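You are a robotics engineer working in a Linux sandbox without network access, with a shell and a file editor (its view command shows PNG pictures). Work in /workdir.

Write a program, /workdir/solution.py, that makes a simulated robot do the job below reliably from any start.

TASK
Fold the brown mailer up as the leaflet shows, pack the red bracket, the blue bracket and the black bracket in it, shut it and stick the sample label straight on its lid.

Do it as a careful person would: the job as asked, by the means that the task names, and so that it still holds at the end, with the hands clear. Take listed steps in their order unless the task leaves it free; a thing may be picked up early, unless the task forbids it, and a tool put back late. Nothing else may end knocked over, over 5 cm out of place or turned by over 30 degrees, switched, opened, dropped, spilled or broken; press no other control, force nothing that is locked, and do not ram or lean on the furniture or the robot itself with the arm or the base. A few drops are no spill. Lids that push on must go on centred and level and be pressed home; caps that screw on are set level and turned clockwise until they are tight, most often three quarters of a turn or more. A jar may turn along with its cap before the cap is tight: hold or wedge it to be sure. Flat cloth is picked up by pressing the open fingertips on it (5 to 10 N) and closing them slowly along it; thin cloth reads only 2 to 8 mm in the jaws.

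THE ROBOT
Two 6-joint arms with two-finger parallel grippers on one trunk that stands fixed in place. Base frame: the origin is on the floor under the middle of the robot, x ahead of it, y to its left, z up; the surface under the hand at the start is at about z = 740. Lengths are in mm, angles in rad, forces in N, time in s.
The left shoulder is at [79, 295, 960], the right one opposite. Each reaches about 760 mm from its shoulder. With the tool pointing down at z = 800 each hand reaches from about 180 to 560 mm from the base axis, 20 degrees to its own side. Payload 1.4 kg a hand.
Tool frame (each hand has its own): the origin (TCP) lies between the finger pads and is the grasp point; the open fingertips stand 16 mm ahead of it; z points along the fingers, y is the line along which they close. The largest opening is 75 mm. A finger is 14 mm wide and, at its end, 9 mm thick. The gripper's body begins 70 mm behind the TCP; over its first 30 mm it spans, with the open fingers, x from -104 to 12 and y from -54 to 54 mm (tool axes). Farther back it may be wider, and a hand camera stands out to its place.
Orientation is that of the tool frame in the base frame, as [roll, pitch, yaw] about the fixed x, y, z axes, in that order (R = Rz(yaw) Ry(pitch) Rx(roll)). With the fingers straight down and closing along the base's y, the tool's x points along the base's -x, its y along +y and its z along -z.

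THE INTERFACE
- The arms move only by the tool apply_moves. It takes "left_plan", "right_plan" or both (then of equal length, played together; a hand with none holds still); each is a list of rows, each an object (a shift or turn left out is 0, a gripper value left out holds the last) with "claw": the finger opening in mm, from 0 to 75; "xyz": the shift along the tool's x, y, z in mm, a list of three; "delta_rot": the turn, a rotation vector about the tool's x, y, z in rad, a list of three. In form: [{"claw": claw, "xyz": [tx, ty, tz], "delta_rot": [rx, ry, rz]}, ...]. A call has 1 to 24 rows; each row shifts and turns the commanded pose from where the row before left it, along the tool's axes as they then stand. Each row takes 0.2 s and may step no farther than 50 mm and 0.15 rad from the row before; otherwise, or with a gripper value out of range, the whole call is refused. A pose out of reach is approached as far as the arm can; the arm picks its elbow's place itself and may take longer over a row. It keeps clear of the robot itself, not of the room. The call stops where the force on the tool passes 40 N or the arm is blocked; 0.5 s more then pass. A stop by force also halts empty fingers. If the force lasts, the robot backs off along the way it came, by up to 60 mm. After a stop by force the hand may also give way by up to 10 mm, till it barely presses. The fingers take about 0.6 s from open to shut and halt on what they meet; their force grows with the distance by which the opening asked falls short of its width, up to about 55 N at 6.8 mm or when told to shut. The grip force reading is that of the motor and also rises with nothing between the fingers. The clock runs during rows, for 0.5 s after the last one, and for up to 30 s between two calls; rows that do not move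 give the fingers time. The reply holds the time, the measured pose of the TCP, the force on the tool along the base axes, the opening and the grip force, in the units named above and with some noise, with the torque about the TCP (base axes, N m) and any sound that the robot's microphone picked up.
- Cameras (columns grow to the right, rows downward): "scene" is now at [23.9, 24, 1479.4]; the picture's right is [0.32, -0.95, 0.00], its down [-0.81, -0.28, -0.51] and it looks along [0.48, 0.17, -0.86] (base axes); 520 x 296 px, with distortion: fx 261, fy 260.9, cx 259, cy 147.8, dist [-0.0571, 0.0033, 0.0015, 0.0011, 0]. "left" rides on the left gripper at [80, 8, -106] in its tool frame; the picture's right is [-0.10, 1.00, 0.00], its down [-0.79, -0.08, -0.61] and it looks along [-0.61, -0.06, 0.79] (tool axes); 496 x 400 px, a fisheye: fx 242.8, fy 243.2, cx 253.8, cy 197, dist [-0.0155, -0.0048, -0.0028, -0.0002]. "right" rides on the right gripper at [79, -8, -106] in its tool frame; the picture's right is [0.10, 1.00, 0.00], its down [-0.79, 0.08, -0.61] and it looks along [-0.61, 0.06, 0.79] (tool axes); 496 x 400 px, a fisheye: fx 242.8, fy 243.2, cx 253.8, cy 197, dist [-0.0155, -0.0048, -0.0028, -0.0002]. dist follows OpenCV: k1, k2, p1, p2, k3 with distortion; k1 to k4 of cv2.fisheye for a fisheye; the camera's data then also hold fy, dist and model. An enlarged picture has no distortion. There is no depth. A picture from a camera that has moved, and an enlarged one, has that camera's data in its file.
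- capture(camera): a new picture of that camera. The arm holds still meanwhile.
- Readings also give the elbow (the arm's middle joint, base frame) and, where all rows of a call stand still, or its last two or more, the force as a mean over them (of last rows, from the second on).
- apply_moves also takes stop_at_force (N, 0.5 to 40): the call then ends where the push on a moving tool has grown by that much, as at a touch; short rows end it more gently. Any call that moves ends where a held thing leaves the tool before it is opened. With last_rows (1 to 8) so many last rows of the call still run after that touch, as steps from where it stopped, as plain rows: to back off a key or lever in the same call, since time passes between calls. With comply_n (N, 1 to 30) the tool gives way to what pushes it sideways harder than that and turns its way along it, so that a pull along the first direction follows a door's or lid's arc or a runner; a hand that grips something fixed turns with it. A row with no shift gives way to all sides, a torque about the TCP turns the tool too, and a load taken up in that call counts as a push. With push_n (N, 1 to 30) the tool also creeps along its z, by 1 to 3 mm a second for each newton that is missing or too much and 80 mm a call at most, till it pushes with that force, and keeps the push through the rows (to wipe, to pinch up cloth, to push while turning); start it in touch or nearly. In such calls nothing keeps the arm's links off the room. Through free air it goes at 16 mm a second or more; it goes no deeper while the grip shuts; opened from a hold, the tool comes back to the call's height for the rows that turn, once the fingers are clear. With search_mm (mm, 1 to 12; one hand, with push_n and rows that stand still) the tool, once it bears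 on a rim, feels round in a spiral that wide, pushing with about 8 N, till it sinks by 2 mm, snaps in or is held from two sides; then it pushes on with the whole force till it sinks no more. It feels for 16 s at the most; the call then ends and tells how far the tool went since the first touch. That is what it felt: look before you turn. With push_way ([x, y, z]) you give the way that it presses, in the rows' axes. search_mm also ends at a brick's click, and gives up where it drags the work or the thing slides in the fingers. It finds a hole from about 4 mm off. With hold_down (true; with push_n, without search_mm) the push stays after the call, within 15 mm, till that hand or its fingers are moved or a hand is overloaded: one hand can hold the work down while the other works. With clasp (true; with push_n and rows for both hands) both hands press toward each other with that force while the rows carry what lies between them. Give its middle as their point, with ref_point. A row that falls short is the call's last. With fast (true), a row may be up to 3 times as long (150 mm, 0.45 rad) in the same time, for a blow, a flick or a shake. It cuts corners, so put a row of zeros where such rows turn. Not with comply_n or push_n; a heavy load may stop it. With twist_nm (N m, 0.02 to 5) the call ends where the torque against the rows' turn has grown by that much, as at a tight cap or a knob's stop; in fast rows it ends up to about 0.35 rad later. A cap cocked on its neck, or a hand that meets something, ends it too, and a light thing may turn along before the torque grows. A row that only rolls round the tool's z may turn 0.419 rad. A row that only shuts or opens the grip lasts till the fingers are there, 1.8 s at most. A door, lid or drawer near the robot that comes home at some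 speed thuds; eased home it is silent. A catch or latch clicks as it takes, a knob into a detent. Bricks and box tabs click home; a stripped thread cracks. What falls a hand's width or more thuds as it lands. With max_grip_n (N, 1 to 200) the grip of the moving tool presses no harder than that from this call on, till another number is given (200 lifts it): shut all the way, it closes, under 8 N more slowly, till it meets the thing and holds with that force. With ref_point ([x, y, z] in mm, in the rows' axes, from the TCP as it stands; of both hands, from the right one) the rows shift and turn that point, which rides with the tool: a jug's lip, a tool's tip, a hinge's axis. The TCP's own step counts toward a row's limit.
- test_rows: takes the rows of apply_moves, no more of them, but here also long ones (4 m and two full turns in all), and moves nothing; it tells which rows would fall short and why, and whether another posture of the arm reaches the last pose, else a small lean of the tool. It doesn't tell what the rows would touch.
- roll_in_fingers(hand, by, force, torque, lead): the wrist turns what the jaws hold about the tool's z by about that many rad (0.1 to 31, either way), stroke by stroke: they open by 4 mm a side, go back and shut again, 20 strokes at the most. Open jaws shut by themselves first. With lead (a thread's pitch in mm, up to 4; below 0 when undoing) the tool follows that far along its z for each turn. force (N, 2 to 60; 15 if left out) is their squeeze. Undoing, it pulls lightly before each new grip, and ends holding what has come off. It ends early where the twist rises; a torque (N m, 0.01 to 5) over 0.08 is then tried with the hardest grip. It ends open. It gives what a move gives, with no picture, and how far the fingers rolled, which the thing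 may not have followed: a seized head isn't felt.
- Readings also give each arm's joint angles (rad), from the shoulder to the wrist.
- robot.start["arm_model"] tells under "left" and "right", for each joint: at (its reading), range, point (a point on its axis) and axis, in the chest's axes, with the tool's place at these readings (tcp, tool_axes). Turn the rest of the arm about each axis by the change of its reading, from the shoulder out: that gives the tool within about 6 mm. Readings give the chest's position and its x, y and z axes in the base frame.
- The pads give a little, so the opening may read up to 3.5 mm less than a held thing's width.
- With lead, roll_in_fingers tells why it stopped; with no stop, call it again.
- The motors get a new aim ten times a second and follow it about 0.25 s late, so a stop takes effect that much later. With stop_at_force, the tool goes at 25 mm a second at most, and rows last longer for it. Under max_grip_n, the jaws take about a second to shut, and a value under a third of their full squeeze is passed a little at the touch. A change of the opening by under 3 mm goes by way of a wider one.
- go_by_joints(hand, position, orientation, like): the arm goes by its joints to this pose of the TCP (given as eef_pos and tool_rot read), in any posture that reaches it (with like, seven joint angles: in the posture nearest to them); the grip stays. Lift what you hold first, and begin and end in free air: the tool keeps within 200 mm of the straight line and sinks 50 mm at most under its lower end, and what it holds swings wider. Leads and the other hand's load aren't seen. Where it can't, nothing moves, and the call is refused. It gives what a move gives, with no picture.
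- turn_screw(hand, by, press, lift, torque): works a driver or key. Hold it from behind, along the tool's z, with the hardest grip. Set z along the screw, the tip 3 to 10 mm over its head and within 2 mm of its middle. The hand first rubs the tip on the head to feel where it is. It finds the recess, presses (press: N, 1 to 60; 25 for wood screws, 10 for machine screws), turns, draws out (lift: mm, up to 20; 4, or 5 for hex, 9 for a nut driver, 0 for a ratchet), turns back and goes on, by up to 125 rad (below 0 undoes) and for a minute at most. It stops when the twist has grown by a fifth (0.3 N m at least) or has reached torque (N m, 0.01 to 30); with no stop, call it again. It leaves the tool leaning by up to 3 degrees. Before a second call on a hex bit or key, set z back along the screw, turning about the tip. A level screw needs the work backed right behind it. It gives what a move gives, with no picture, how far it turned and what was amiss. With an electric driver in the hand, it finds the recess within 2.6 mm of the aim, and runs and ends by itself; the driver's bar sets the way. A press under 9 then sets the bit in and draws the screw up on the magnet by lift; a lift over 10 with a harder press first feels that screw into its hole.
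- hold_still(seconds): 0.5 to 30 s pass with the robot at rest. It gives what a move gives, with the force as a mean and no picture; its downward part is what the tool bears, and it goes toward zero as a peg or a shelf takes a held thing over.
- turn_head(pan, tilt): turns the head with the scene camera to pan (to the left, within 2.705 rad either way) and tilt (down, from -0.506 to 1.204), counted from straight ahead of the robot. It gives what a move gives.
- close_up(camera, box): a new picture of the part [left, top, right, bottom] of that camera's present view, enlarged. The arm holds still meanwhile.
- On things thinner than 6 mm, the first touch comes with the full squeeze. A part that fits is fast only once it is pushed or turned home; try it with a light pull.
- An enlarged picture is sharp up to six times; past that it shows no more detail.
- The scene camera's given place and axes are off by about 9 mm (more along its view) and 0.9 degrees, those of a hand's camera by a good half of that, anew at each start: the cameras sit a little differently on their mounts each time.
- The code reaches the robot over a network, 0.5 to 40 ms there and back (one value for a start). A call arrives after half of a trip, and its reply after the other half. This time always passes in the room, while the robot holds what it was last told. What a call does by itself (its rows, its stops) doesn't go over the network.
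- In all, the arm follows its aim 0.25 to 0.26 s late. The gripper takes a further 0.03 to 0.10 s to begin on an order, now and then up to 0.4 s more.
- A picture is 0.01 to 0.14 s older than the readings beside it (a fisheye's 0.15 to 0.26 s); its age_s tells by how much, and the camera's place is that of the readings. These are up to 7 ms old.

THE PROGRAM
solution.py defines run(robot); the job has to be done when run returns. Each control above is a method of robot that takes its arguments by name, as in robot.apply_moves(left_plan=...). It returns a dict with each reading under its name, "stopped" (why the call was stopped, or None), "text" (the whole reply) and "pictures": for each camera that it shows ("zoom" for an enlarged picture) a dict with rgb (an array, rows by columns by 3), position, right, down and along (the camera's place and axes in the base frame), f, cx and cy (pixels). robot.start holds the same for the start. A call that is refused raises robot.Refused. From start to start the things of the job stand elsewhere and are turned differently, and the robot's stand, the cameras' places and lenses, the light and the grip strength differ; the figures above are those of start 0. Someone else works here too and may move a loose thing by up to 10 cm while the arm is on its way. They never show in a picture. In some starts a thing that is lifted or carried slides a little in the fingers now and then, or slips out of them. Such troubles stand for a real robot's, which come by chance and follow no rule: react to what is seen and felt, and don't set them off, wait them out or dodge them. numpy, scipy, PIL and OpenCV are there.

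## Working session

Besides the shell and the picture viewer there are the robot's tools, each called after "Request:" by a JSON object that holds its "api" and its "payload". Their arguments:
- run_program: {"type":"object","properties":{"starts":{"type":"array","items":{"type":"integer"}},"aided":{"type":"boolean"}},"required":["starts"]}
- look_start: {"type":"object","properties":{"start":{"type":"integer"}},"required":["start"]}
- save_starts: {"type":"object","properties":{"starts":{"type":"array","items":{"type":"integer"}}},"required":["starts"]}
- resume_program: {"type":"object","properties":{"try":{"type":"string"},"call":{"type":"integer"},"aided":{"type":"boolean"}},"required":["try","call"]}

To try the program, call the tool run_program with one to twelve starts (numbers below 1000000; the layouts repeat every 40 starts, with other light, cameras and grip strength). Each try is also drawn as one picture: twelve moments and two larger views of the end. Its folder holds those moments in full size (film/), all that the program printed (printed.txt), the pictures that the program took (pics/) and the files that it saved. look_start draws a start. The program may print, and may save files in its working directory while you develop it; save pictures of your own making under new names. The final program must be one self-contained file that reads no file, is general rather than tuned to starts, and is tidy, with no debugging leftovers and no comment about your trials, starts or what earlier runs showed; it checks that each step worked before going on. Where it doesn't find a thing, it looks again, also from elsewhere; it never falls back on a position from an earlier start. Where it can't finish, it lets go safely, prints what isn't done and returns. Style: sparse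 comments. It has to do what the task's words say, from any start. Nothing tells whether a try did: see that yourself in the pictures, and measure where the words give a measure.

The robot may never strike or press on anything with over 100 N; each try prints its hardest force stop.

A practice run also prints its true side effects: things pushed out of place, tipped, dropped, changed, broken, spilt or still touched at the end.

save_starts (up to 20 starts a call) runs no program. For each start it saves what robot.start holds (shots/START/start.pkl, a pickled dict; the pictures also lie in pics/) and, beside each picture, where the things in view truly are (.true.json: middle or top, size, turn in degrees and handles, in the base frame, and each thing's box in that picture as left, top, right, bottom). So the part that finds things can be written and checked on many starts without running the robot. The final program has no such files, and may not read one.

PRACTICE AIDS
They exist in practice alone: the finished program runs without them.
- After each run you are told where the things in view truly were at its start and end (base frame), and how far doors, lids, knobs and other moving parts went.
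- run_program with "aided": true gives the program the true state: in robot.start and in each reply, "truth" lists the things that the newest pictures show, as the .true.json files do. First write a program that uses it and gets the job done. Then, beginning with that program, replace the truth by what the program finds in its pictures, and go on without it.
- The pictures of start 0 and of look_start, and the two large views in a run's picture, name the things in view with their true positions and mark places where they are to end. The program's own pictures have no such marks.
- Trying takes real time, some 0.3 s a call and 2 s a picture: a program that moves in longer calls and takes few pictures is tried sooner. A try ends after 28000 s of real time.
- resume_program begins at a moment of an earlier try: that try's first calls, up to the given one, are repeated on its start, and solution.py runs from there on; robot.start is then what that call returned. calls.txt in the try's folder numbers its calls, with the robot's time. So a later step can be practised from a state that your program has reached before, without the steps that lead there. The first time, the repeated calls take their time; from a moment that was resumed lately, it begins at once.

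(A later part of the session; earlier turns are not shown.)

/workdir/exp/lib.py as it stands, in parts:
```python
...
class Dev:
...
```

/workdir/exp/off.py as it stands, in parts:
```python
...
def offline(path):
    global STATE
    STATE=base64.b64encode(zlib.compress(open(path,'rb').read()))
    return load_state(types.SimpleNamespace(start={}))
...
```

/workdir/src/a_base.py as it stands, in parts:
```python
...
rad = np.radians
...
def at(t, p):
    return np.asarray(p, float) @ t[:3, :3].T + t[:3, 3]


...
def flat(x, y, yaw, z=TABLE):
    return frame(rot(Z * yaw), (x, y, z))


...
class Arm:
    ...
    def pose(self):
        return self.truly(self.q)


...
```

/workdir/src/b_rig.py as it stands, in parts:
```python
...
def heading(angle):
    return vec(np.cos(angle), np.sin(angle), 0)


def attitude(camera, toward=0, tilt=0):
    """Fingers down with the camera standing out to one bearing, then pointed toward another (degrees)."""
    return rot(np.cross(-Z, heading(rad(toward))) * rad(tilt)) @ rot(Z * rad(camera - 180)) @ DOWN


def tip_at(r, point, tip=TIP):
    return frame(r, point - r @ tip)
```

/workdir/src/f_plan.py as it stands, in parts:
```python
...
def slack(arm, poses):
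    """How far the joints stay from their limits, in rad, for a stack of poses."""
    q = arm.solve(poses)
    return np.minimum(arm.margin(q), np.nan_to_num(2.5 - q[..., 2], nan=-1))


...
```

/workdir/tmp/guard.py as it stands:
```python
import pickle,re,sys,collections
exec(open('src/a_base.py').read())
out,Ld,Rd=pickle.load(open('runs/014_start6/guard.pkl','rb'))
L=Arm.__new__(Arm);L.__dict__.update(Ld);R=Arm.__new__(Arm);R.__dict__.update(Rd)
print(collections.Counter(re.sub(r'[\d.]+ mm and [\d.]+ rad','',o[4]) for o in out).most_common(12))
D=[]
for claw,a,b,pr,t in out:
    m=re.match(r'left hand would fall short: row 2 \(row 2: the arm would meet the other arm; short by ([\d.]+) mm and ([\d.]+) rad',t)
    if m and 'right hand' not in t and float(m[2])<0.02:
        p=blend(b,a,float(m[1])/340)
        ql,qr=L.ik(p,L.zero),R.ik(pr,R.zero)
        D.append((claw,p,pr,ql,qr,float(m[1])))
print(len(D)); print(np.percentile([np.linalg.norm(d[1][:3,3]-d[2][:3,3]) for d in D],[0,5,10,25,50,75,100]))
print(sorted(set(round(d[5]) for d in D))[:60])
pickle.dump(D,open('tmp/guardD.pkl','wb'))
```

```bash
cd /workdir; cat exp/dev.py exp/guard.py exp/off.py; cat exp/lib.py
```

```text
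import pickle, base64, zlib
np.set_printoptions(suppress=True,linewidth=200,precision=2)
def save_state(rig,name,**extra):
    d={'arms':{h:a.__dict__ for h,a in rig.arms.items()},'eyes':{h:a.__dict__ for h,a in rig.eyes.items()},'extra':extra,'calls':getattr(rig,'ncalls',0)}
    pickle.dump(d,open(name+'.state','wb')); print('STATE',name,'call',d['calls'])
def load_state(robot):
    d=pickle.loads(zlib.decompress(base64.b64decode(STATE)))
    g=Rig.__new__(Rig); g.robot=robot; g.last=robot.start; g.arms={}; g.eyes={}; g.ncalls=d['calls']
    for h,v in d['arms'].items(): g.arms[h]=Arm.__new__(Arm); g.arms[h].__dict__.update(v); 'bias' in v or (setattr(g.arms[h],'bias',np.zeros(6)),g.arms[h].forget())
    for h,v in d['eyes'].items(): g.eyes[h]=Eye.__new__(Eye); g.eyes[h].__dict__.update(v)
    return g,d['extra']
_call=Rig.call
def _counted(self,name,**a):
    self.ncalls=getattr(self,'ncalls',0)+1
    r=_call(self,name,**a)
    odd=[l for l in r['text'].split('\n') if not l.startswith(('clock','left_','right_','chest','head pan','taken','stops so far')) and 'joints allow' not in l and 'times; it has' not in l]
    if odd or r['stopped']: print('  [%d]'%self.ncalls,' | '.join(odd).replace('; the commanded pose is now the measured one','')[:200])
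    self.heard=getattr(self,'heard','')+''.join(l for l in odd if l.startswith('heard'))
    if 'truth' in r: self.truth=r['truth']
    return r
Rig.call=_counted
def angles(g):
    out={}
    for t in getattr(g,'truth',[]):
        if 'now' in t: out[''.join(w[0] for w in t['name'].split()[2:])]=t['now']
        if t['name']=='brown mailer': out['box']=(t['centre'],t['yaw'],t['tilt'])
    return out
def show(g,tag='',cam='scene',B=None,pts=None):
    if B is not None and cam=='scene':
        p=at(B,np.array([[x,y,z] for x in(-220,220) for y in(-130,230) for z in (0,60)]) if pts is None else pts)
        g.look('scene',zoom_box(g,p))
    else: g.look(cam)
    print(tag,'#%d'%g.ncalls,' '.join('%s=%s'%kv for kv in angles(g).items() if kv[0]=='box' or abs(kv[1])>0.5))
def rel(g,h,B,tip=None):
    return at(inv(B)@g[h].pose,TIP if tip is None else tip), B[:3,:3].T@g[h].force
NAMES={'front wall':'front','back wall':'back','lid':'lid','tuck':'tuck','tuck flap':'tuck','lid tuck':'tuck'}
for _s in SIDES: NAMES.update({_s+' outer wall':_s+' outer',_s+' wall top':_s+' top',_s+' inner wall':_s+' inner',_s+' front ear':_s+' front ear',_s+' back ear':_s+' back ear',_s+' lid wing':_s+' wing'})
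def truth_box(g,box,cams=('scene',),off=None):
    """box updated from the truth of fresh pictures"""
    ang=dict(box.angles); pose=box.pose; tilt=0
    for c in cams:
        g.look(c); piv={}
        for t in g.truth:
            n=t['name'].replace('brown mailer ','')
            if 'now' in t and n in NAMES: ang[NAMES[n]]=t['now']; piv[NAMES[n]]=t
            elif 'now' in t and 'mailer' in t['name']: print('??',n)
            if t['name']=='brown mailer':
                o=getattr(g,'off',vec(2,1,0.4)) if off is None else off
                pose=flat(t['centre'][0]+o[0],t['centre'][1]+o[1],rad(t['yaw']+o[2])); tilt=t['tilt']; z=t['centre'][2]
    b=Box(pose,ang); b.tilt=tilt
    return b
def brief(b):
    sh=lambda n:''.join(w[0] for w in n.split()) if ' ' in n else n
    return '(%.0f %.0f %.0f t%d) '%(*b.pose[:2,3],np.degrees(yaw_of(b.pose)),getattr(b,'tilt',0))+' '.join('%s=%.0f'%(sh(k),v) for k,v in b.angles.items() if abs(v)>1.5 and (k in ('lid','tuck') or 'wing' in k or min(b.angles['left top'],b.angles['right top'],b.angles['left inner'],b.angles['right inner'])<70))
def clear(g,l,r):
    return float(apart(balls(g['left'],l[None]),balls(g['right'],r[None]))[0])
# offline: exec(open('exp/off.py').read()); g,e=offline('runs/008_start6/cal.state')
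import glob,base64,zlib,types
for _p in sorted(glob.glob('/workdir/src/[a-y]_*.py'))+['/workdir/exp/dev.py','/workdir/exp/guard.py']: exec(open(_p).read())
def offline(path):
    global STATE
    STATE=base64.b64encode(zlib.compress(open(path,'rb').read()))
    return load_state(types.SimpleNamespace(start={}))
def reachmap(A,poses,rs=range(260,621,30),yaws=range(-180,180,15),m=0.05):
    """poses in box frame (z from table). rows r of box centre, cols yaw relative to radial"""
    P=np.array(poses); print('     '+''.join('%-4d'%y if y%45==0 else '' if y%45==15 else '  ' for y in yaws))
    for r in rs:
        T=np.array([flat(60+r,A.side*300,rad(y)) for y in yaws])
        q=A.ik(T[:,None]@P); mg=A.margin(q); mg=np.where(q[...,2]>2.45,-1,mg).min(1)
        print('%4d '%r+''.join('# ' if v>m else '. ' for v in mg))
def audit(steps,held=()):
    for b,p,c in steps:
        rest=[n for n in PANELS if n not in held]
        d={n:min(room(p,c,b.cloud([n]),n not in held),99) for n in PANELS}
        w=min(d,key=d.get); u=-p[:3,2]
        print('  tilt %3.0f az %4.0f cam %4.0f tip %s floor %4.0f body %4.0f  %s %.0f'%(np.degrees(np.arccos(u[2])),np.degrees(np.arctan2(-u[1],-u[0])),np.degrees(np.arctan2(p[1,0],p[0,0])),at(p,TIP).round(),at(p,hand_corners(c))[:,2].min(),at(p,hand_corners(c)[48:])[:,2].min(),w,d[w]))
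def tips(claw):
    return np.array([(x,s*(claw/2+y),16) for x in(-6,8) for y in(0,9) for s in(-1,1)],float)
def foot(R,claw,point,push=None):
    """pose whose lowest tip corner is at point's height, and whose leading tip face (along push) is at point"""
    t=tips(claw)@R.T
    p=np.array(point,float)-t.mean(0)*(1,1,0)-Z*t[:,2].min()
    if push is not None:
        c=t-t.mean(0); p=p-push*(c@push).max()
    return frame(R,p)
class Dev:
    def __init__(s,robot):
        s.g,s.e=load_state(robot); s.box=Box(s.e['box'],s.e.get('angles'))
    def st(s,tag,cams=('scene',),h='left'):
        g=s.g; s.box=truth_box(g,s.box,cams); A=g[h]
        print(' %-7s#%d'%(tag,g.ncalls),at(inv(s.box.pose)@A.pose,TIP).round(),'w%.0f g%.0f'%(A.width,g.last[h+'_grip_force']),brief(s.box))
    def save(s,name,**k): save_state(s.g,name,box=s.box.pose,angles=s.box.angles,**k)
    def pin(s,h,xy,tilt=20,press=18,claw=75,cam=180,toward=0,z=CARD):
        g=s.g; p=at(s.box.pose,(*xy,z)); b=np.degrees(np.arctan2(*(p-g[h].points[0])[1::-1]))
        R=attitude(b+cam,b+toward,tilt); P=foot(R,claw,p)
        g.move(rest=1,**{h:[(shifted(P,Z*120),claw),shifted(P,Z*12)]}); g.settle(h); g.move(step=4,rest=1,**{h:[P,(P,claw,-press*Z)]})
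        print('pin',g[h].force,(g[h].pose[:3,3]-P[:3,3]).round(1),np.degrees(gap(g[h].pose,P)[1]).round(1)); return P
def press(g,h,P,box,claw=50,force=18):
    travel(g,h,shifted(P,Z*15),claw,box.cloud()); g.move(step=4,rest=1,**{h:[P,(P,claw,-force*Z)]})
def felt(A):
    "force the tips exert, from the joints' yield"
    J=np.array([A.torques(A.q,e) for e in np.eye(3)]).T; tau=(A.ik(A.command)+A.bias-A.q)/SOFT
    w=1/(DRAG/SOFT); return np.linalg.lstsq(J*w[:,None],tau*w,rcond=None)[0]
def pitched(p,lift=0): return frame(p=(0,0,lift))@hinge(vec(0,-WALL_Y,0),X,rad(p))
def back_off(p,d): return p@frame(p=(0,0,-d))
def unpin(g,h):
    A=g[h]; g.move(**{h:[(A.aim,A.claw,0*Z),shifted(A.aim,Z*30)]})
def home(g,h,cloud):
    travel(g,h,frame(attitude(180+g[h].side*20,g[h].side*20,20),(270,g[h].side*380,960)),g[h].claw,cloud)
def zoom(g,box,top=200):
    g.look('scene',zoom_box(g,at(box.pose,np.array([[x,y,z] for x in(-215,215) for y in(-120,130) for z in (0,top)]))))

def tell(box,poses):
    for p in poses:
        p=inv(box.pose)@p; u=p[:3,2]
        print('   tip',at(p,TIP).round(),'tilt %.0f lean %.0f cam %.0f'%(np.degrees(np.arccos(-u[2])),np.degrees(np.arctan2(-u[1],-u[0])),np.degrees(np.arctan2(p[1,0],p[0,0]))))
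LEVEL=np.concatenate([attitudes((a,a+180),[a],(8,18,26,34,42)) for a in range(0,360,15)])
def plan_pin(g,h,box,side,claw=36,states=None):
    s=SIDES[side]; spots=[(-s*x,y,CARD) for x in (30,45,58,70) for y in (-20,-5,10)]
    P=np.concatenate([box.pose@standing(LEVEL,claw,vec(*p)) for p in spots])
    tip=at(inv(box.pose),(P@vec([1,claw/2+5,16,1],[1,-claw/2-5,16,1]).T).transpose(0,2,1)[...,:3])
    P=P[(np.abs(tip[...,0]).max(1)<84)&(np.abs(tip[...,1]).max(1)<46)]
    cloud=np.concatenate([b.raised() for b in states or [box]])
    free=np.minimum(leeway(g,h,P,claw,cloud),leeway(g,h,backed(P,40),claw,cloud)); P,free=P[free>-5],free[free>-5]
    if not len(P): return None,-9
    away=(-s*at(inv(box.pose),balls(g[h],P))[...,0]-RADII).min(1)
    k=np.argmax(np.minimum(free,14)*3+np.minimum(away,45)*0.5); return P[k],free[k]
def plan_ear(g,h,box,name,mate,last=150):
    opts,frees,pushes=[],[],[]; rest=box.raised([name]); a0=box.angles[name]
    for a in [a0,a0]+[a for a in (30,60,90,115,135) if a>a0+10]+[last]:
        b=box.bent({name:a}); F=b.frame(name); push=unit(F[:3,2]*(1,1,0)); lever=np.interp(a,(0,60),(43,39))
        p=at(F,(lever,0,-MID)); p[2]=box.pose[2,3]+np.interp(a,(100,135),(12,6))
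        P=standing(ATTITUDES,0,p-push*(8 if not opts else 0),push); own=b.cloud([name]); high=own[:,2]>p[2]+30
        cloud=np.r_[rest,own[high]+push*4]
        free=leeway(g,h,P,0,cloud,own,mate)
        if not opts or a==last: free=np.minimum(free,leeway(g,h,backed(P,50),0,cloud,own,mate))
        opts.append(P); frees.append(free); pushes.append(push)
    poses,room=weave(g[h],opts,frees,(1+ATTITUDES[:,2,2])*4)
    return poses,pushes,room
def jaws(box,s,x1,z1,claw,lean,y=-15,front=25):
    "pose with the leading finger's inner tip edge (its lowest end) at x1,z1"
    R=rot(Y*s*rad(lean))@rot(X*rad(front))@attitude(-90); d=np.sign(R[0,1])*-s
    return box.pose@tip_at(R,vec(s*x1,y,z1),vec(8,d*claw/2,16))
def jaws2(box,s,x,z,claw,lean,y=-15,front=25):
    "pose with the trailing finger's inner tip edge (its lowest end) at x,z"
    R=rot(X*rad(front))@rot(Y*s*rad(lean))@attitude(-90); d=np.sign(R[0,1])*s
    return box.pose@tip_at(R,vec(s*x,y,z),vec(8,d*claw/2,16))
def jaws3(box,s,x,z,claw,lean,y=-15,front=25):
    "pose with the leading finger's outer tip edge (its lowest end) at x,z"
    R=rot(X*rad(front))@rot(Y*s*rad(lean))@attitude(-90); d=np.sign(R[0,1])*-s
    return box.pose@tip_at(R,vec(s*x,y,z),vec(8,d*(claw/2+9),16))
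def sidest(d,tag,side,p=None):
    g=d.g; d.box=b=truth_box(g,d.box,(side,)); a=b.angles; A=g[side]
    print(' %-8s#%d o%.0f t%.0f i%.0f ears %.0f %.0f walls %.0f %.0f w%.0f g%.0f'%(tag,g.ncalls,a[side+' outer'],a[side+' top'],a[side+' inner'],a[side+' front ear'],a[side+' back ear'],a['front'],a['back'],A.width,g.last[side+'_grip_force']),'' if p is None else ((A.pose[:3,3]-p[:3,3])@b.pose[:3,:3]).round())
def follow(d,side,way,fn,look=(),y=-10):
    g=d.g; s=SIDES[side]; box=d.box; inward=-s*box.pose[:3,0]
    for k,w in enumerate(way):
        p=fn(box,s,*w[:4],y,w[4])
        for n in range(3):
            why=g.move(step=5,turn=0.07,rest=1,**{side:(p,w[2],inward*w[5]-Z*w[6])})
            if not why: break
            if 'left the tool' not in why: raise Failed('stop')
        if k in look: sidest(d,'%d,%d'%w[:2],side,p)
def held(box,side,o,phi,slant=20,y=-5):
    s=SIDES[side]; b=box.bent({side+' outer':o,side+' top':phi-o-3,side+' inner':3})
    opts=[gripping(b,side+' inner',(30,y*s),-slant*s,f) for f in (0,1)]
    return min(opts,key=lambda p:p[:3,0]@box.pose[:3,1])
def touching(r,claw,point,push):
    tips=vec(*[(x,s*(claw/2+y),16) for x in (-6,8) for y in (0,9) for s in (-1,1)])@r.swapaxes(-1,-2)
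    middle=tips.mean(-2)
    return stack(r,point-middle-push*((tips-middle[...,None,:])@push).max(-1)[...,None])
def chain(name):
    out=[name]
    for n,p in PANELS.items():
        if p.parent in out: out.append(n)
    return out
def plan_wall(g,h,box,name,mate,x,last=147):
    opts,frees,pushes=[],[],[]; a0=box.angles[name]; rest=box.raised(chain(name))
    for a in [a0,a0]+[a for a in (70,90,110,125,137) if a>a0+10]+[last]:
        b=box.bent({name:a}); F=b.frame(name); push=F[:3,2]; along=np.sign(F[:3,1]@box.pose[:3,0])
        p=at(F,(43,x*along,-MID))
        P=touching(ATTITUDES,0,p-push*(12 if not opts else 0),push); own=b.cloud(chain(name)); near=np.linalg.norm(own-p,axis=1)<35
        free=leeway(g,h,P,0,np.r_[rest,own[~near]+push*4],own[near],mate)
        if not opts: free=np.minimum(free,leeway(g,h,backed(P,50),0,rest,own,mate))
        opts.append(P); frees.append(free); pushes.append(push)
    poses,room=weave(g[h],opts,frees,(1+ATTITUDES[:,2,2])*4)
    return poses,pushes,room
def plan_pin2(g,h,box,states,spots,claw):
    s=SIDES[h]
    P=np.concatenate([box.pose@standing(LEVEL,claw,vec(s*x,y,CARD)) for x,y in spots])
    tip=at(inv(box.pose),(P@vec([1,claw/2+5,16,1],[1,-claw/2-5,16,1]).T).transpose(0,2,1)[...,:3])
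    P=P[(np.abs(tip[...,0]).max(1)<205)&(np.abs(tip[...,1]).max(1)<46)]
    cloud=np.concatenate([b.raised() for b in states])[::2]
    free=np.minimum(leeway(g,h,P,claw,cloud),leeway(g,h,backed(P,40),claw,cloud)); P,free=P[free>-5],free[free>-5]
    if not len(P): return None,-9
    away=(s*at(inv(box.pose),balls(g[h],P))[...,0]-RADII).min(1); x=s*at(inv(box.pose),P[:,:3,3])[:,0]
    k=np.argmax(np.minimum(free,12)*3+np.minimum(away,120)*0.5-x*0.3); return P[k],free[k]
def do_wall(d,h,name,x):
    g=d.g; poses,pushes,r=plan_wall(g,h,d.box,name,posture(g[other(h)]),x); print(name,r); tell(d.box,poses[1::2])
    travel(g,h,backed(poses[0],50),0,d.box.raised()); g.move(step=8,rest=1,**{h:poses[0]}); g.settle(h)
    for k,(p,u) in enumerate(zip(poses[1:],pushes[1:])):
        g.move(step=6,turn=0.07,rest=1,**{h:(p,0,u*min(0.5*k,2))})
    d.st('swept',(h,),h)
    g.move(rest=1,**{h:(p,0,unit(u-Z)*17)}); g.call('hold_still',seconds=8); d.st('held',(h,'scene'),h)
    g.move(step=8,**{h:[(p,0,0*Z)]+poses[-2:1:-1]+[poses[0],backed(poses[0],60)]}); d.st('free',(h,'scene'),h)
def do_ear(d,side,name,last=132):
    g=d.g; poses,pushes,r=plan_ear(g,side,d.box,name,posture(g[other(side)]),last); print(name,r)
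    travel(g,side,backed(poses[0],50),0,d.box.raised()); g.move(step=8,rest=1,**{side:poses[0]}); g.settle(side)
    g.move(step=6,turn=0.07,rest=1,**{side:[(p,0,u*min(0.5+0.3*k,1.2)) for k,(p,u) in enumerate(zip(poses[1:],pushes[1:]))]})
    g.call('hold_still',seconds=6); d.st('held',(side,),side)
    g.move(step=8,**{side:[(poses[-2],0,0*Z),poses[-3],poses[-4],backed(poses[-4],60)]}); d.st('free',(side,'scene'),side)
def do_side(d,side):
    g=d.g; s=SIDES[side]; A=g[side]; box=d.box; inward=-s*box.pose[:3,0]
    way=[(223,0,0,0,15,0,3),(213,0,0,0,15,4,3),(211,16,0,0,15,4.5,0),(205,31,0,0,15,4.5,0),(194,44,0,0,15,4,0),(178,52,0,0,15,3,0),(160,54,0,0,15,1.5,0),(142,48,0,0,15,1.5,0)]
    travel(g,side,shifted(jaws3(box,s,*way[0][:4],-10,15),Z*20),0,box.raised())
    follow(d,side,way,jaws3,(7,))
    g.call('hold_still',seconds=5)
    g.move(step=10,**{side:[(jaws3(box,s,175,52,0,0,-10,15),0,0*Z),jaws3(box,s,210,50,0,0,-10,15),jaws3(box,s,215,90,0,10,-10,15)]})
    G=held(box,side,3,62)
    g.move(step=15,**{side:[(backed(G,50),45),G]},rest=1); g.grip(rest=1,**{side:0})
    g.move(step=5,turn=0.07,rest=1,**{side:[(held(box,side,o,phi,30),0,3*(Z*np.cos(rad(o))+inward*np.sin(rad(o)))) for o,phi in ((20,64),(40,68),(60,74),(72,80))]}); sidest(d,'lift',side)
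    g.call('hold_still',seconds=6)
< truncated lines 223-224 >
...side:(G,0,0*Z)}); g.grip(**{side:40}); g.move(**{side:backed(A.aim,45)}); sidest(d,'free',side); d.save('raised')
def do_roll(d,side):
    g=d.g; s=SIDES[side]; A=g[side]; box=d.box
    way=[(215,36,50,42,20,0,0),(185,28,50,42,18,0,0),(150,28,50,42,15,0.5,0),(130,33,50,42,15,0.5,0),(112,40,50,42,15,0.5,0),(96,44,50,42,18,0.5,0),(96,44,50,30,22,0.5,0),(96,44,52,18,28,0.5,1),(96,44,54,6,30,0.5,2),(96,32,50,3,30,0.5,3),(96,20,40,3,30,0.5,2),(96,12,28,3,30,0.5,1),(96,10,18,0,30,0,1)]
    g.move(step=15,**{side:[(shifted(jaws2(box,s,*way[0][:4],0,20),Z*50),50)]})
    follow(d,side,way,jaws2,range(5,20),0)
    d.save('hooked')
    for k in range(12):
        g.heard=''
        follow(d,side,[(99,30,28,-3,30,0,0),(99,30,12,-6,30,0,0),(97,14,12,-6,30,0,8)],jaws2,(2,),0)
        if 'click' in g.heard: break
    follow(d,side,[(100,20,50,0,30,0,0)],jaws2,(0,),0); d.save('side')
WIDE=attitudes(range(0,360,24),range(0,360,15),(15,30,45,60,75,90))
def plan_poke(g,h,box,name,point,crease,angles,mate):
    opts,frees=[],[]
    for k,a in enumerate(angles):
        b=box.bent({crease:a}); F=b.frame(name); p=at(F,(*point,-MID)); push=F[:3,2]
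        P=touching(WIDE,0,p,push); own=b.cloud(chain(crease)); near=np.linalg.norm(own-p,axis=1)<35; rest=b.raised(chain(crease))
        free=leeway(g,h,P,0,np.r_[rest,own[~near]+push*4],own[near],mate)
        if not k: free=np.minimum(free,leeway(g,h,backed(P,45),0,box.raised(),None,mate))
        opts.append(P); frees.append(free)
    poses,r=weave(g[h],opts,frees); return poses,push,r
def poke(d,h,name,point,crease,tgt,force):
    g=d.g; b=d.box; poses,push,r=plan_poke(g,h,b,name,point,crease,(b.angles[crease]-10,tgt),posture(g[other(h)])); print(name,r); tell(b,poses)
    travel(g,h,backed(poses[0],45),0,b.raised()); g.move(step=8,rest=1,**{h:poses[0]}); g.settle(h); g.move(step=4,rest=2,**{h:(poses[1],0,push*force)}); sidest(d,'pushed',other(h))
    g.move(step=8,**{h:[(poses[0],0,0*Z),backed(poses[0],45)]}); sidest(d,'let go',other(h))
def lid_attitudes(box,side,slants=(0,15,30,45,60),swings=(-10,0,10,20)):
    "fingers pointing inward along the lid's plane, closing across it"
    s=SIDES[side]; L=box.frame('lid')[:3,:3]; up,n=L[:,0],L[:,2]; out=s*box.pose[:3,0]; R=[]; info=[]
    for a in slants:
        for b in swings:
            z0=-out*np.cos(rad(a))-up*np.sin(rad(a)); z=z0*np.cos(rad(b))-n*np.sin(rad(b)); y=n*np.cos(rad(b))+z0*np.sin(rad(b))
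            for f in (1,-1): R.append(np.c_[np.cross(y*f,z),y*f,z]); info.append((a,b,f))
    return np.array(R),info
def fold_way(box,name,R,where):
    C=box.crease(name); y=at(inv(C),where)[1]; f=np.sign(R[:,:,1]@C[:3,2]); k=PANELS[name].length/48
    lead=R@TIP+R[:,:,1]*f[:,None]*(20*k+4.5)
    return [(stack(R,at(C,(a*k,y,n*k))-lead),C[:3,:3]@vec(fa,0,fn)) for a,n,fa,fn in ((40,-4,0,0),(33,18,0,0.5),(18,34,-1,1),(0,38,-2,0.3),(-20,38,-3,-0.5),(-42,38,-2.5,-0.5))],40*k
def plan_fold(g,side,box,name,u,x,mate):
    R,info=lid_attitudes(box,side,slants=(0,8,15,22,30,38,45,60),swings=(-8,0,8)); s=SIDES[side]; L=box.frame('lid')
    way,claw=fold_way(box,name,R,at(L,(u,-s*x,0))); rest=box.cloud([n for n in PANELS if n not in (name,'lid')]); free=99; lid=box.cloud(['lid']+([side+' wing'] if name=='tuck' else []))
    for P,push in way: free=np.minimum(free,leeway(g,side,P,claw,rest if name!='tuck' else box.cloud([n for n in PANELS if n not in (name,'lid',side+' wing')]),None,mate))
    free=np.minimum(free,rooms(P,claw,lid)[1])
    free=np.minimum(free,leeway(g,side,backed(way[0][0],45),claw,box.cloud(),None,mate))
    return way,claw,free,info
def plan_hold(g,side,box,u,mate):
    R,info=lid_attitudes(box,side,swings=(0,)); s=SIDES[side]
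    P=stack(R,at(box.frame('lid'),(u,-s*(WING_X-12),0))-R@TIP); rest=box.cloud([n for n in PANELS if n not in (side+' wing','lid')])
    return P,np.minimum(leeway(g,side,P,40,rest,None,mate),leeway(g,side,backed(P,70),40,box.cloud(),None,mate)),info
def do_hold(d,side):
    g=d.g; P,free,info=plan_hold(g,side,d.box,38,posture(g[other(side)])); k=np.argmax(free); print('hold',info[k],free[k])
    travel(g,side,backed(P[k],70),40,d.box.cloud()); g.move(step=8,rest=1,**{side:P[k]}); g.settle(side); g.move(rest=1,**{side:P[k]}); g.grip(rest=1,**{side:0}); d.st('hold',(side,'scene'),side)
def do_fold(d,side,name,u,x,shut=0,scale=1):
    g=d.g; h=other(side); way,claw,free,info=plan_fold(g,side,d.box,name,u,x,posture(g[h])); k=np.argmax(np.minimum(free,12)-np.abs(np.array(info)[:,1])*0.2); print(name,info[k],free[k])
    travel(g,side,backed(way[0][0][k],45),claw,d.box.cloud()); g.move(step=8,rest=1,**{side:way[0][0][k]}); g.settle(side); H=g[h].aim
    for n,(P,push) in enumerate(way[1:]):
        g.move(step=5,rest=1,**{side:(P[k],claw,push*scale),h:(H,0,-push*scale)})
        if n>1: d.st('w%d'%n,(side,),side)
    C=d.box.crease(name); P=shifted(P[k],-C[:3,2]*(claw/2-max(shut,10)/2-2))
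    g.move(step=3,rest=2,**{side:(P,shut,0*Z),h:(H,0,0*Z)}); g.call('hold_still',seconds=6); d.st('pinch',(side,'scene'),side); zoom(g,d.box)
def let_go(d,side):
    g=d.g; A=g[side]; g.move(step=5,**{side:(shifted(A.aim,d.box.frame('lid')[:3,2]*22),62)}); g.move(step=10,**{side:backed(g[side].aim,70)}); d.st('free',(side,'scene'),side)
def plan_break(g,side,box,name,points,slants,mate,last=65):
    opts=[(p,a,f) for p in points for a in slants for f in (0,1)]; rest=box.cloud([n for n in PANELS if n!=name]); way=[]; free=99
    for w in (box.angles[name],20,42,last):
        b=box.bent({name:w}); P=np.array([gripping(b,name,*o) for o in opts]); way.append(P)
        free=np.minimum(free,leeway(g,side,P,30 if len(way) in (1,3) else 3,rest,None,mate))
    for P in (way[0],way[2]): free=np.minimum(free,leeway(g,side,backed(P,50),30,rest,None,mate))
    return way,free,opts
def do_break(d,side,name):
    g=d.g; s=SIDES[side]
    if name=='tuck': way,free,opts=plan_break(g,side,d.box,name,[(30,-s*52)],[-s*a for a in (20,35,50,65,80)],posture(g[other(side)]))
    else: way,free,opts=plan_break(g,side,d.box,name,[(24,y*s) for y in (-10,0,8)],[s*a for a in (0,15,30,45,60)],posture(g[other(side)]))
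    k=np.argmax(free); print(name,opts[k],free[k])
    travel(g,side,backed(way[0][k],50),30,d.box.cloud()); g.move(step=8,rest=1,**{side:way[0][k]}); g.settle(side); g.move(rest=1,**{side:way[0][k]}); g.grip(rest=1,**{side:0})
    g.move(step=5,turn=0.08,rest=3,**{side:[P[k] for P in way[1:]]}); d.st('bent',(side,'scene'),side)
    g.move(step=5,turn=0.08,**{side:way[2][k]}); g.grip(**{side:30}); g.move(step=10,**{side:backed(way[2][k],50)}); d.st('free',(side,'scene'),side)
def do_shut(d,h,x=0):
    g=d.g; box=d.box; opts=[];frees=[];pushes=[]; a0=box.angles['lid']
    for a in [a0-12]+[a for a in (45,60,75,86) if a>a0+5]+[96]:
        b=box.bent({'lid':a}); F=b.frame('lid'); p=at(F,(88,x,-MID)); P=touching(ATTITUDES,0,p,F[:3,2]); own=b.cloud(chain('lid')); near=np.linalg.norm(own-p,axis=1)<35
        opts.append(P); pushes.append(F[:3,2]); frees.append(leeway(g,h,P,0,np.r_[b.raised(chain('lid')),own[~near]+F[:3,2]*4],own[near],posture(g[other(h)])))
    poses,r=weave(g[h],opts,frees,(1+ATTITUDES[:,2,2])*4); print('shut',r); tell(box,poses[::2])
    travel(g,h,shifted(poses[0],-pushes[0]*15+Z*30),0,box.cloud()); g.move(step=8,rest=1,**{h:poses[0]}); g.settle(h)
    for p,u in zip(poses[1:],pushes[1:]):
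        g.move(step=5,turn=0.07,rest=1,**{h:(p,0,u*1)}); d.st('lid',(h,'scene'),h)
    for f in (4,9):
        g.move(rest=3,**{h:(p,0,-Z*f)}); d.st('press%d'%f,(h,'scene'),h)
    g.call('hold_still',seconds=5)
    g.move(step=5,**{h:[(p,0,0*Z),shifted(p,Z*60)]}); d.st('up',(h,'scene'),h); zoom(g,d.box,100)
def do_wallhold(d,h,states=None):
    g=d.g; s=SIDES[h]; b=d.box; opts=[((34,y*s),a*s,f) for y in (25,45,60) for a in (0,15,30,45) for f in (0,1)]
    P=np.array([gripping(b,'front',*o) for o in opts]); rest=np.concatenate([x.cloud([n for n in PANELS if n!='front']) for x in states or [b]]); mate=posture(g[other(h)])
    free=np.minimum(leeway(g,h,P,24,rest,None,mate),leeway(g,h,backed(P,50),24,rest,None,mate))
    away=(s*at(inv(b.pose),balls(g[h],P))[...,0]-RADII).min(1); k=np.nanargmax(np.minimum(free,12)*3+np.minimum(away,40)*0.5); print('wallhold',opts[k],free[k],away[k]); tell(b,P[k:k+1])
    travel(g,h,backed(P[k],50),24,b.cloud()); g.move(step=8,rest=1,**{h:P[k]}); g.settle(h); g.move(rest=1,**{h:P[k]}); g.grip(rest=1,**{h:0}); d.st('wallhold',(h,'scene'),h)
def do_tip(d,h,x):
    g=d.g; box=d.box; opts=[];frees=[];pushes=[]; a0=box.angles['lid']; m=other(h); H=g[m].aim
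    for a in [a0-9,a0,20,42]:
        b=box.bent({'lid':a}); F=b.frame('lid'); p=at(F,(88,x,-MID)); P=touching(WIDE,0,p,F[:3,2]); own=b.cloud(chain('lid')); near=np.linalg.norm(own-p,axis=1)<35
        opts.append(P); pushes.append(F[:3,2]); frees.append(leeway(g,h,P,0,np.r_[b.raised(chain('lid')),own[~near]+F[:3,2]*4],own[near],posture(g[m])))
        if a<a0: frees[0]=np.minimum(frees[0],leeway(g,h,backed(P,40),0,box.cloud()))
    poses,r=weave(g[h],opts,frees,(1+WIDE[:,2,2])*2); print('tip',r); tell(box,poses[::3])
    travel(g,h,backed(poses[0],40),0,box.cloud()); g.move(step=8,rest=1,**{h:poses[0]}); g.settle(h)
    for p,u,f in zip(poses[1:],pushes[1:],(1,4,3)):
        g.move(step=5,turn=0.07,rest=1,**{h:(p,0,u*f)}); d.st('lid',(h,'scene'),h)
    g.call('hold_still',seconds=3)
    g.move(step=8,**{h:[(poses[2],0,0*Z),poses[1]]}); d.st('free',(h,'scene'),h)
def thing(g,name): return [t for t in g.truth if t['name']==name][0]
def do_pack(d,n,x,y,yaw,slot):
    g=d.g; A=g['right']; box=d.box; K=flat(x,y,rad(yaw))
    opts=[(f,t,k) for f in (90,270) for t in (-30,-15,0,12,22,32) for k in (0,180)]
    H=np.array([tip_at(attitude(f,f+180,t),Z*13) for f,t,k in opts]); P=K@H; Q=np.array([box.pose@flat(slot,0,rad(k),CARD+1) for f,t,k in opts])@H
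    cloud=box.raised(); free=np.min([leeway(g,'right',T,c,cloud) for T,c in ((P,40),(backed(P,50),40),(Q,24),(frame(p=Z*70)@Q,8))],0); k=np.argmax(free); print(n,opts[k],free[k]); P,Q=P[k],Q[k]
    travel(g,'right',backed(P,50),40,box.cloud()); g.move(step=10,rest=1,right=P); g.grip(rest=1,right=0); g.move(step=15,right=shifted(P,Z*90))
    travel(g,'right',shifted(Q,Z*75),0,box.cloud()); g.move(step=10,rest=1,right=Q); g.grip(rest=1,right=24); g.move(step=15,right=backed(Q,80)); d.st(n,('right',),'right'); print(thing(g,n+' bracket'))
def do_push(d,h,x,states=None):
    g=d.g; box=d.box; opts=[];frees=[];pushes=[]; m=other(h)
    way=[(box.angles['lid'],box.angles['tuck']-14,0),(box.angles['lid'],box.angles['tuck'],0),(40,66,1),(50,82,2),(57,94,3),(66,96,3.3),(73,96,3.3),(79,96,3.3)]
    for a,t,f in way:
        b=box.bent({'lid':a,'tuck':t}); F=b.frame('tuck'); p=at(F,(36,x,-MID)); P=prodding(ATTITUDES,0,p,unit(box.pose[:3,1]-Z*0.5)); own=b.cloud(chain('lid')); near=np.linalg.norm(own-p,axis=1)<35
        opts.append(P); pushes.append(F[:3,2]*f); frees.append(leeway(g,h,P,0,np.r_[b.raised(chain('lid')),own[~near]+F[:3,2]*4],own[near],posture(g[m])))
    poses,r=weave(g[h],opts,frees,(1+ATTITUDES[:,2,2])*4); print('push',r); tell(box,poses)
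    travel(g,h,poses[0],0,box.cloud())
    for p,u in zip(poses[1:],pushes[1:]):
        g.move(step=5,turn=0.07,rest=1,**{h:(p,0,u)}); d.st('push',('scene',),h)
    zoom(g,d.box,120)

def do_tuck(d,side,last=95):
    g=d.g; s=SIDES[side]; box=d.box; mate=posture(g[other(side)])
    opts=[((a,-s*x),-s*sl,f) for a,x in ((30,52),(24,62),(34,30)) for sl in (0,20,35,50,65,80,90) for f in (0,1)]; rest=box.cloud([n for n in PANELS if n!='tuck']); way=[]; free=99
    for w in (0,30,55,75,last):
        P=np.array([gripping(box.bent({'tuck':w}),'tuck',*o) for o in opts]); way.append(P); free=np.minimum(free,leeway(g,side,P,30 if w in (0,55) else 3,rest,None,mate))
    for P in (way[0],way[2]): free=np.minimum(free,leeway(g,side,backed(P,50),30,rest,None,mate))
    k=np.argmax(free); print('tuck',opts[k],free[k])
    travel(g,side,backed(way[0][k],50),30,d.box.cloud()); g.move(step=8,rest=1,**{side:way[0][k]}); g.settle(side); g.move(rest=1,**{side:way[0][k]}); g.grip(rest=1,**{side:0})
    g.move(step=5,turn=0.08,rest=3,**{side:[P[k] for P in way[1:]]}); g.call('hold_still',seconds=4); d.st('bent',(side,'scene'),side)
    g.move(step=5,turn=0.08,**{side:[way[3][k],way[2][k]]}); g.grip(**{side:30}); g.move(step=10,**{side:backed(way[2][k],50)}); d.st('free',(side,'scene'),side)
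def do_backstop(d,h):
    g=d.g; box=d.box; s=SIDES[h]
    R=attitudes(range(0,360,15),range(0,360,15),(25,35,45,52)); P=np.concatenate([box.pose@standing(R,0,vec(s*x,WALL_Y+7,0),-Y) for x in (10,30)])
    cloud=np.concatenate([box.bent({'lid':a}).cloud(['lid','tuck']) for a in (box.angles['lid'],60)]); rest=box.cloud([n for n in PANELS if n not in ('lid','tuck','back','base')])
    free=np.minimum(leeway(g,h,P,0,np.r_[cloud,rest],box.cloud(['back'])),leeway(g,h,frame(p=box.pose[:3,1]*20+Z*20)@P,0,box.cloud()))
    away=(s*at(inv(box.pose),balls(g[h],P))[...,0]-RADII).min(1); k=np.nanargmax(np.minimum(free,10)*3+np.minimum(away,60)*0.4); print('stop',free[k],away[k]); tell(box,P[k:k+1]); P=P[k]
    travel(g,h,shifted(P,box.pose[:3,1]*20+Z*20),0,box.cloud()); g.move(step=6,rest=1,**{h:shifted(P,Z*4)}); g.settle(h); g.move(step=4,rest=1,**{h:[P,(P,0,-Z*12)]}); d.st('stop',('scene',),h)

def prodding(r,claw,point,push):
    tips=vec(*[(x,s*(claw/2+y),16) for x in (-6,8) for y in (0,9) for s in (-1,1)])@r.swapaxes(-1,-2)
    lead=tips@push; w=np.exp((lead-lead.max(-1,keepdims=True))/1.0); c=(tips*w[...,None]).sum(-2)/w.sum(-1)[...,None]
    return stack(r,point-c)
def do_push2(d,h,x,claw=42):
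    g=d.g; box=d.box; m=other(h); a0,t0=box.angles['lid'],box.angles['tuck']
    info=[(t,l,w,c) for t in (42,48) for l in (-24,-12,0,12,24) for w in (-12,0,12) for c in (0,180)]
    R=np.array([box.pose[:3,:3]@rot(Z*rad(w))@rot(Y*rad(l))@rot(X*rad(t))@attitude(c) for t,l,w,c in info]); sign=np.sign(R[:,:,1]@box.pose[:3,1])
    ref=R@TIP-R[:,:,1]*sign[:,None]*claw/2; way=[]; free=99
    for a,t,f in [(a0,t0-16,0),(a0,t0,0),(40,66,1),(50,82,2),(57,94,3),(66,96,3.3),(73,96,3.3)]:
        b=box.bent({'lid':a,'tuck':t}); F=b.frame('tuck'); way.append((stack(R,at(F,(36,x,-MID))-ref),F[:3,2]*f))
        free=np.minimum(free,leeway(g,h,way[-1][0],claw,b.raised(chain('lid')+['front']),None,posture(g[m])))
    k=np.argmax(np.minimum(free,12)-np.abs(np.array(info)[:,1:3]).sum(1)*0.1); print('push',info[k],free[k])
    travel(g,h,way[0][0][k],claw,box.cloud())
    for P,u in way[1:]:
        g.move(step=5,turn=0.07,rest=1,**{h:(P[k],claw,u)}); d.st('push',('scene',),h)
    for c in (32,22,12):
        Q=tip_at(R[k],at(box.pose,(-x,-57,64)),TIP-Y*sign[k]*c/2); g.move(step=3,rest=2,**{h:(Q,c,-Z*4)}); d.st('c%d'%c,('scene',),h)
    zoom(g,d.box,120)
    g.move(step=5,**{h:[(Q,12,0*Z),shifted(Q,Z*30)]}); d.st('up',('scene',),h)
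    Q=tip_at(R[k],at(box.pose,(-x,-30,62))); g.move(step=5,rest=2,**{h:[(shifted(Q,Z*30),0),Q,(Q,0,-Z*8)]}); d.st('press',('scene',),h); g.call('hold_still',seconds=5)
    g.move(step=5,**{h:[(Q,0,0*Z),shifted(Q,Z*60)]})
```

```bash
cd /workdir; python3 - <<'E'
import pickle,json
L=pickle.load(open('tmp/lay.pkl','rb'))
for k,v in L[6].items():
    if 'mailer ' not in k: print(k,v)
for k,v in L[0].items():
    if 'mailer ' not in k: print(k,v)
E
cat exp/e56.py exp/e55.py exp/e53.py; ls runs/108_start6 runs/108_start6/pics | head -50; tail -30 runs/108_start6/printed.txt
```

```text
brown mailer {'name': 'brown mailer', 'centre': [451.0, 53.0, 741.0], 'size': [186.0, 113.0, 3.0], 'yaw': -86.0, 'tilt': 0, 'foot_top_z': [740.0, 743.0], 'box': [210, 154, 328, 220]}
red bracket {'name': 'red bracket', 'centre': [473.0, -246.0, 758.0], 'size': [24.0, 66.0, 36.0], 'yaw': -1.0, 'tilt': 0, 'foot_top_z': [740.0, 776.0], 'box': [102, 203, 137, 226]}
blue bracket {'name': 'blue bracket', 'centre': [364.0, -201.0, 758.0], 'size': [24.0, 66.0, 36.0], 'yaw': 106.0, 'tilt': 0, 'foot_top_z': [740.0, 776.0], 'box': [97, 140, 136, 187]}
black bracket {'name': 'black bracket', 'centre': [401.0, -269.0, 758.0], 'size': [24.0, 66.0, 36.0], 'yaw': -48.0, 'tilt': 0, 'foot_top_z': [740.0, 776.0], 'box': [77, 166, 114, 204]}
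sample label {'name': 'sample label', 'centre': [614.0, -165.0, 815.0], 'size': [60.0, 80.0, 0.0], 'yaw': -74.0, 'tilt': 0, 'foot_top_z': [815.0, 816.0]}
brown mailer {'name': 'brown mailer', 'centre': [455.0, 314.0, 741.0], 'size': [186.0, 113.0, 3.0], 'yaw': -106.0, 'tilt': 0, 'foot_top_z': [740.0, 743.0], 'box': [260, 130, 389, 212]}
red bracket {'name': 'red bracket', 'centre': [673.0, -123.0, 758.0], 'size': [24.0, 66.0, 36.0], 'yaw': -148.0, 'tilt': 0, 'foot_top_z': [740.0, 776.0]}
blue bracket {'name': 'blue bracket', 'centre': [384.0, 12.0, 758.0], 'size': [24.0, 66.0, 36.0], 'yaw': -72.0, 'tilt': 0, 'foot_top_z': [740.0, 776.0], 'box': [107, 138, 150, 188]}
black bracket {'name': 'black bracket', 'centre': [460.0, -182.0, 758.0], 'size': [24.0, 66.0, 36.0], 'yaw': 123.0, 'tilt': 0, 'foot_top_z': [740.0, 776.0], 'box': [57, 195, 84, 229]}
sample label {'name': 'sample label', 'centre': [463.0, -66.0, 815.0], 'size': [60.0, 80.0, 0.0], 'yaw': -83.0, 'tilt': 0, 'foot_top_z': [815.0, 816.0], 'box': [74, 208, 121, 251]}
def run(robot):
    d=Dev(robot); g=d.g; box=d.box; P=g['right'].aim; y=box.pose[:3,1]
    g.move(step=4,rest=1,right=[(P,0,0*Z),shifted(P,Z*3),shifted(P,Z*3-y*12),shifted(P,-y*12),(shifted(P,-y*12),0,-12*Z)]); d.st('stop',('scene',),'right')
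    do_push2(d,"left",25); d.st('off',('left','scene')); g.call('hold_still',seconds=20); d.st('later',('left','scene')); zoom(g,d.box); d.save('shut')
def run(robot):
    d=Dev(robot); g=d.g; box=d.box; A=g['right']
    G=inv(box.pose)@A.aim; T=flat(390,-45,rad(-90)); print(slack(A,(T@G)[None]))
    g.move(step=10,rest=2,right=T@G); d.st('moved')
    do_tuck(d,'left'); d.save('tuck')
    do_break(d,'left','left wing'); do_fold(d,'left','left wing',55,82); d.save('wing')
    g.grip(right=30); g.move(right=backed(g['right'].aim,70)); d.st('off',('right','scene'),'right')
    do_break(d,'right','right wing'); do_fold(d,'right','right wing',55,82); let_go(d,'left'); home(g,'left',d.box.cloud()); d.save('wings')
    A=g['right']; b=d.box; G=inv(b.frame('lid'))@A.aim; way=[b.bent({'lid':a}).frame('lid')@G for a in (15,30,45)]; print(slack(A,np.array(way)))
    way=[p for p in way if slack(A,p[None])[0]>0.03]
    g.move(step=5,turn=0.07,rest=2,right=[(p,0,-Z*3) for p in way]); d.st('bent',('right','scene'),'right'); g.call('hold_still',seconds=4)
    g.move(step=5,turn=0.07,right=(way[1],0,0*Z)); d.box=d.box.bent({'lid':30}); let_go(d,'right'); d.st('alone'); zoom(g,d.box); d.save('flaps')
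    do_backstop(d,'right'); d.save('stop'); do_push(d,'left',0); d.save('pushed')
    A=g['left']; g.move(step=5,left=[(shifted(A.aim,Z*5),0,0*Z),shifted(A.aim,Z*60-d.box.pose[:3,1]*15)]); d.st('off',('left','scene')); zoom(g,d.box)
def run(robot):
    d=Dev(robot); g=d.g; A=g['right']
    g.grip(right=30); g.move(right=backed(A.aim,70)); home(g,'right',d.box.cloud()); d.st('start'); box=d.box
    T={'red':(475,-245,-1),'blue':(366,-200,106),'black':(403,-268,-48)}
    for n,slot in (('blue',-42),('black',0),('red',42)): do_pack(d,n,*T[n],slot)
    home(g,'right',box.cloud()); d.st('packed'); zoom(g,d.box); d.save('packed')
    do_hold(d,'right'); d.save('held')
    do_break(d,'left','tuck'); d.save('tuck')
    do_break(d,'left','left wing'); do_fold(d,'left','left wing',58,82); d.save('wing')
runs/108_start6:
calls.txt
film
film.png
pics
printed.txt
shut.state
solution.py

runs/108_start6/pics:
692_scene.json
692_scene.png
694_scene.json
694_scene.png
698_scene.json
698_scene.png
700_scene.json
700_scene.png
702_scene.json
702_scene.png
704_scene.json
704_scene.png
706_scene.json
706_scene.png
708_scene.json
708_scene.png
710_scene.json
710_scene.png
712_scene.json
712_scene.png
714_scene.json
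714_scene.png
715_zoom.json
715_zoom.png
717_scene.json
717_scene.png
719_scene.json
719_scene.png
722_left.json
722_left.png
723_scene.json
723_scene.png
725_left.json
725_left.png
726_scene.json
726_scene.png
727_zoom.json
727_zoom.png
 stop   #633 [31. 64.  3.] w0 g37 (392 -38 -98 t0) lid=22 tuck=53 lw=104 rw=104
push (42, 0, 0, 180) 41.168975593231465
 push   #637 [-26.  17. 196.] w42 g0 (392 -38 -98 t0) lid=23 tuck=58 lw=103 rw=104
 push   #639 [-27. -15. 163.] w42 g0 (392 -38 -98 t0) lid=42 tuck=67 lw=103 rw=103
 push   #641 [-27. -26. 134.] w42 g0 (392 -38 -98 t0) lid=53 tuck=78 lw=103 rw=103
 push   #643 [-29. -27. 117.] w42 g0 (392 -38 -98 t0) lid=60 tuck=88 lw=103 rw=103
 push   #645 [-29. -33. 100.] w42 g0 (394 -39 -101 t0) lid=69 tuck=89 lw=103 rw=103
 push   #647 [-30. -36.  87.] w42 g0 (394 -40 -102 t0) lid=75 tuck=89 lw=103 rw=103
 c32    #649 [-28. -44.  72.] w32 g0 (391 -39 -101 t0) lid=83 tuck=88 lw=103 rw=103
 c22    #651 [-27. -46.  69.] w22 g0 (389 -38 -100 t0) lid=87 tuck=87 lw=103 rw=103
 c12    #653 [-27. -50.  65.] w12 g0 (389 -38 -100 t0) lid=91 tuck=85 lw=103 rw=103
 up     #656 [-25. -50.  99.] w12 g0 (389 -38 -100 t0) lid=91 tuck=85 lw=103 rw=103
 press  #658 [-23. -29.  59.] w0 g41 (388 -37 -100 t0) lid=98 tuck=80 lw=103 rw=103
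 off    #662 [-24. -27. 122.] w0 g42 (389 -37 -100 t0) lid=98 tuck=80 lw=103 rw=103
 later  #665 [-24. -27. 122.] w0 g41 (389 -37 -100 t0) lid=98 tuck=80 lw=103 rw=103
STATE shut call 666
```

View /workdir/start0/pics/000_scene.png

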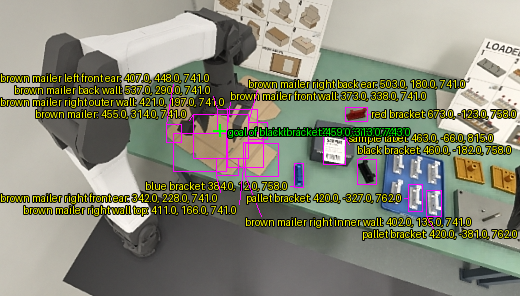

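```bash
cd /workdir; python3 - <<'E'
import json
t=json.load(open('shots/6/pics/000_scene.true.json'))
print(type(t))
for x in (t if isinstance(t,list) else t['things']):
    if 'mailer ' not in x['name'] or 'goal' in x['name']: print(x)
E
ls runs/100_start6/*.state runs/098_start6/*.state; ls tmp | head -80
cat > exp/e57.py <<'E'
def run(robot):
    d=Dev(robot); g=d.g; A=g['right']
    L=flat(616,-164,rad(-74),815)
    print(A.pose[:3,3])
    for bear,tilt,back,up in ((16,60,120,40),(16,35,70,80),(-20,50,110,40)):
        R=attitude(bear+180,bear,tilt); P=tip_at(R,at(L,(0,0,up))-heading(rad(bear))*back)
        for c in (0,180):
            P=tip_at(attitude(bear+c,bear,tilt),at(L,(0,0,up))-heading(rad(bear))*back); print(c,slack(A,P[None]))
E
python3 - <<'E'
exec(open('/workdir/exp/off.py').read()); exec(open('/workdir/exp/lib.py').read())
g,e=offline('/workdir/runs/098_start6/packed.state'); print(g['right'].pose[:3,3],g['left'].pose[:3,3],e['box'][:3,3])
E
```

```text
<class 'dict'>
{'name': 'brown mailer', 'centre': [451.0, 53.0, 741.0], 'size': [186.0, 113.0, 3.0], 'yaw': -86.0, 'tilt': 0, 'foot_top_z': [740.0, 743.0], 'box': [211, 150, 259, 179]}
{'name': 'red bracket', 'centre': [473.0, -246.0, 758.0], 'size': [24.0, 66.0, 36.0], 'yaw': -1.0, 'tilt': 0, 'foot_top_z': [740.0, 776.0], 'box': [309, 145, 329, 155]}
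{'name': 'blue bracket', 'centre': [364.0, -201.0, 758.0], 'size': [24.0, 66.0, 36.0], 'yaw': 106.0, 'tilt': 0, 'foot_top_z': [740.0, 776.0], 'box': [304, 167, 319, 189]}
{'name': 'black bracket', 'centre': [401.0, -269.0, 758.0], 'size': [24.0, 66.0, 36.0], 'yaw': -48.0, 'tilt': 0, 'foot_top_z': [740.0, 776.0], 'box': [319, 158, 339, 177]}
{'name': 'sample label', 'centre': [614.0, -165.0, 815.0], 'size': [60.0, 80.0, 0.0], 'yaw': -74.0, 'tilt': 0, 'foot_top_z': [815.0, 816.0], 'box': [282, 101, 306, 121]}
{'name': 'pallet bracket', 'centre': [420.0, -373.0, 762.0], 'size': [24.0, 66.0, 36.0], 'yaw': -93.0, 'tilt': 0, 'foot_top_z': [744.0, 780.0], 'box': [351, 151, 362, 171]}
{'name': 'pallet bracket', 'centre': [420.0, -427.0, 762.0], 'size': [24.0, 66.0, 36.0], 'yaw': -90.0, 'tilt': 0, 'foot_top_z': [744.0, 780.0], 'box': [369, 150, 379, 170]}
{'name': 'pallet bracket', 'centre': [520.0, -373.0, 762.0], 'size': [24.0, 66.0, 36.0], 'yaw': -88.0, 'tilt': 0, 'foot_top_z': [744.0, 780.0]}
runs/098_start6/held.state
runs/098_start6/packed.state
runs/098_start6/tuck.state
runs/098_start6/wing.state
runs/100_start6/flaps.state
runs/100_start6/pushed.state
runs/100_start6/stop.state
runs/100_start6/tuck.state
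runs/100_start6/wing.state
runs/100_start6/wings.state
D.pkl
b4.py
cal.pkl
cal1.py
col.py
ear.py
fing.py
fr.py
fr2.py
geo.py
guard.py
guard2.py
guard3.py
guard4.py
guard5.py
guardD.pkl
guardx.npy
k.py
lay.pkl
lay.py
lay0.png
lay1.png
m.png
m2.png
pin.py
pts.py
reach.py
rect.png
rect.py
t1.py
t2.py
t3.py
t4.py
t5.py
t6.py
t7.py
t8.py
tk.py
tr.py
vis0.py
[ 271.49 -380.01  959.07] [271.28 378.88 961.43] [393.  43. 740.]
```

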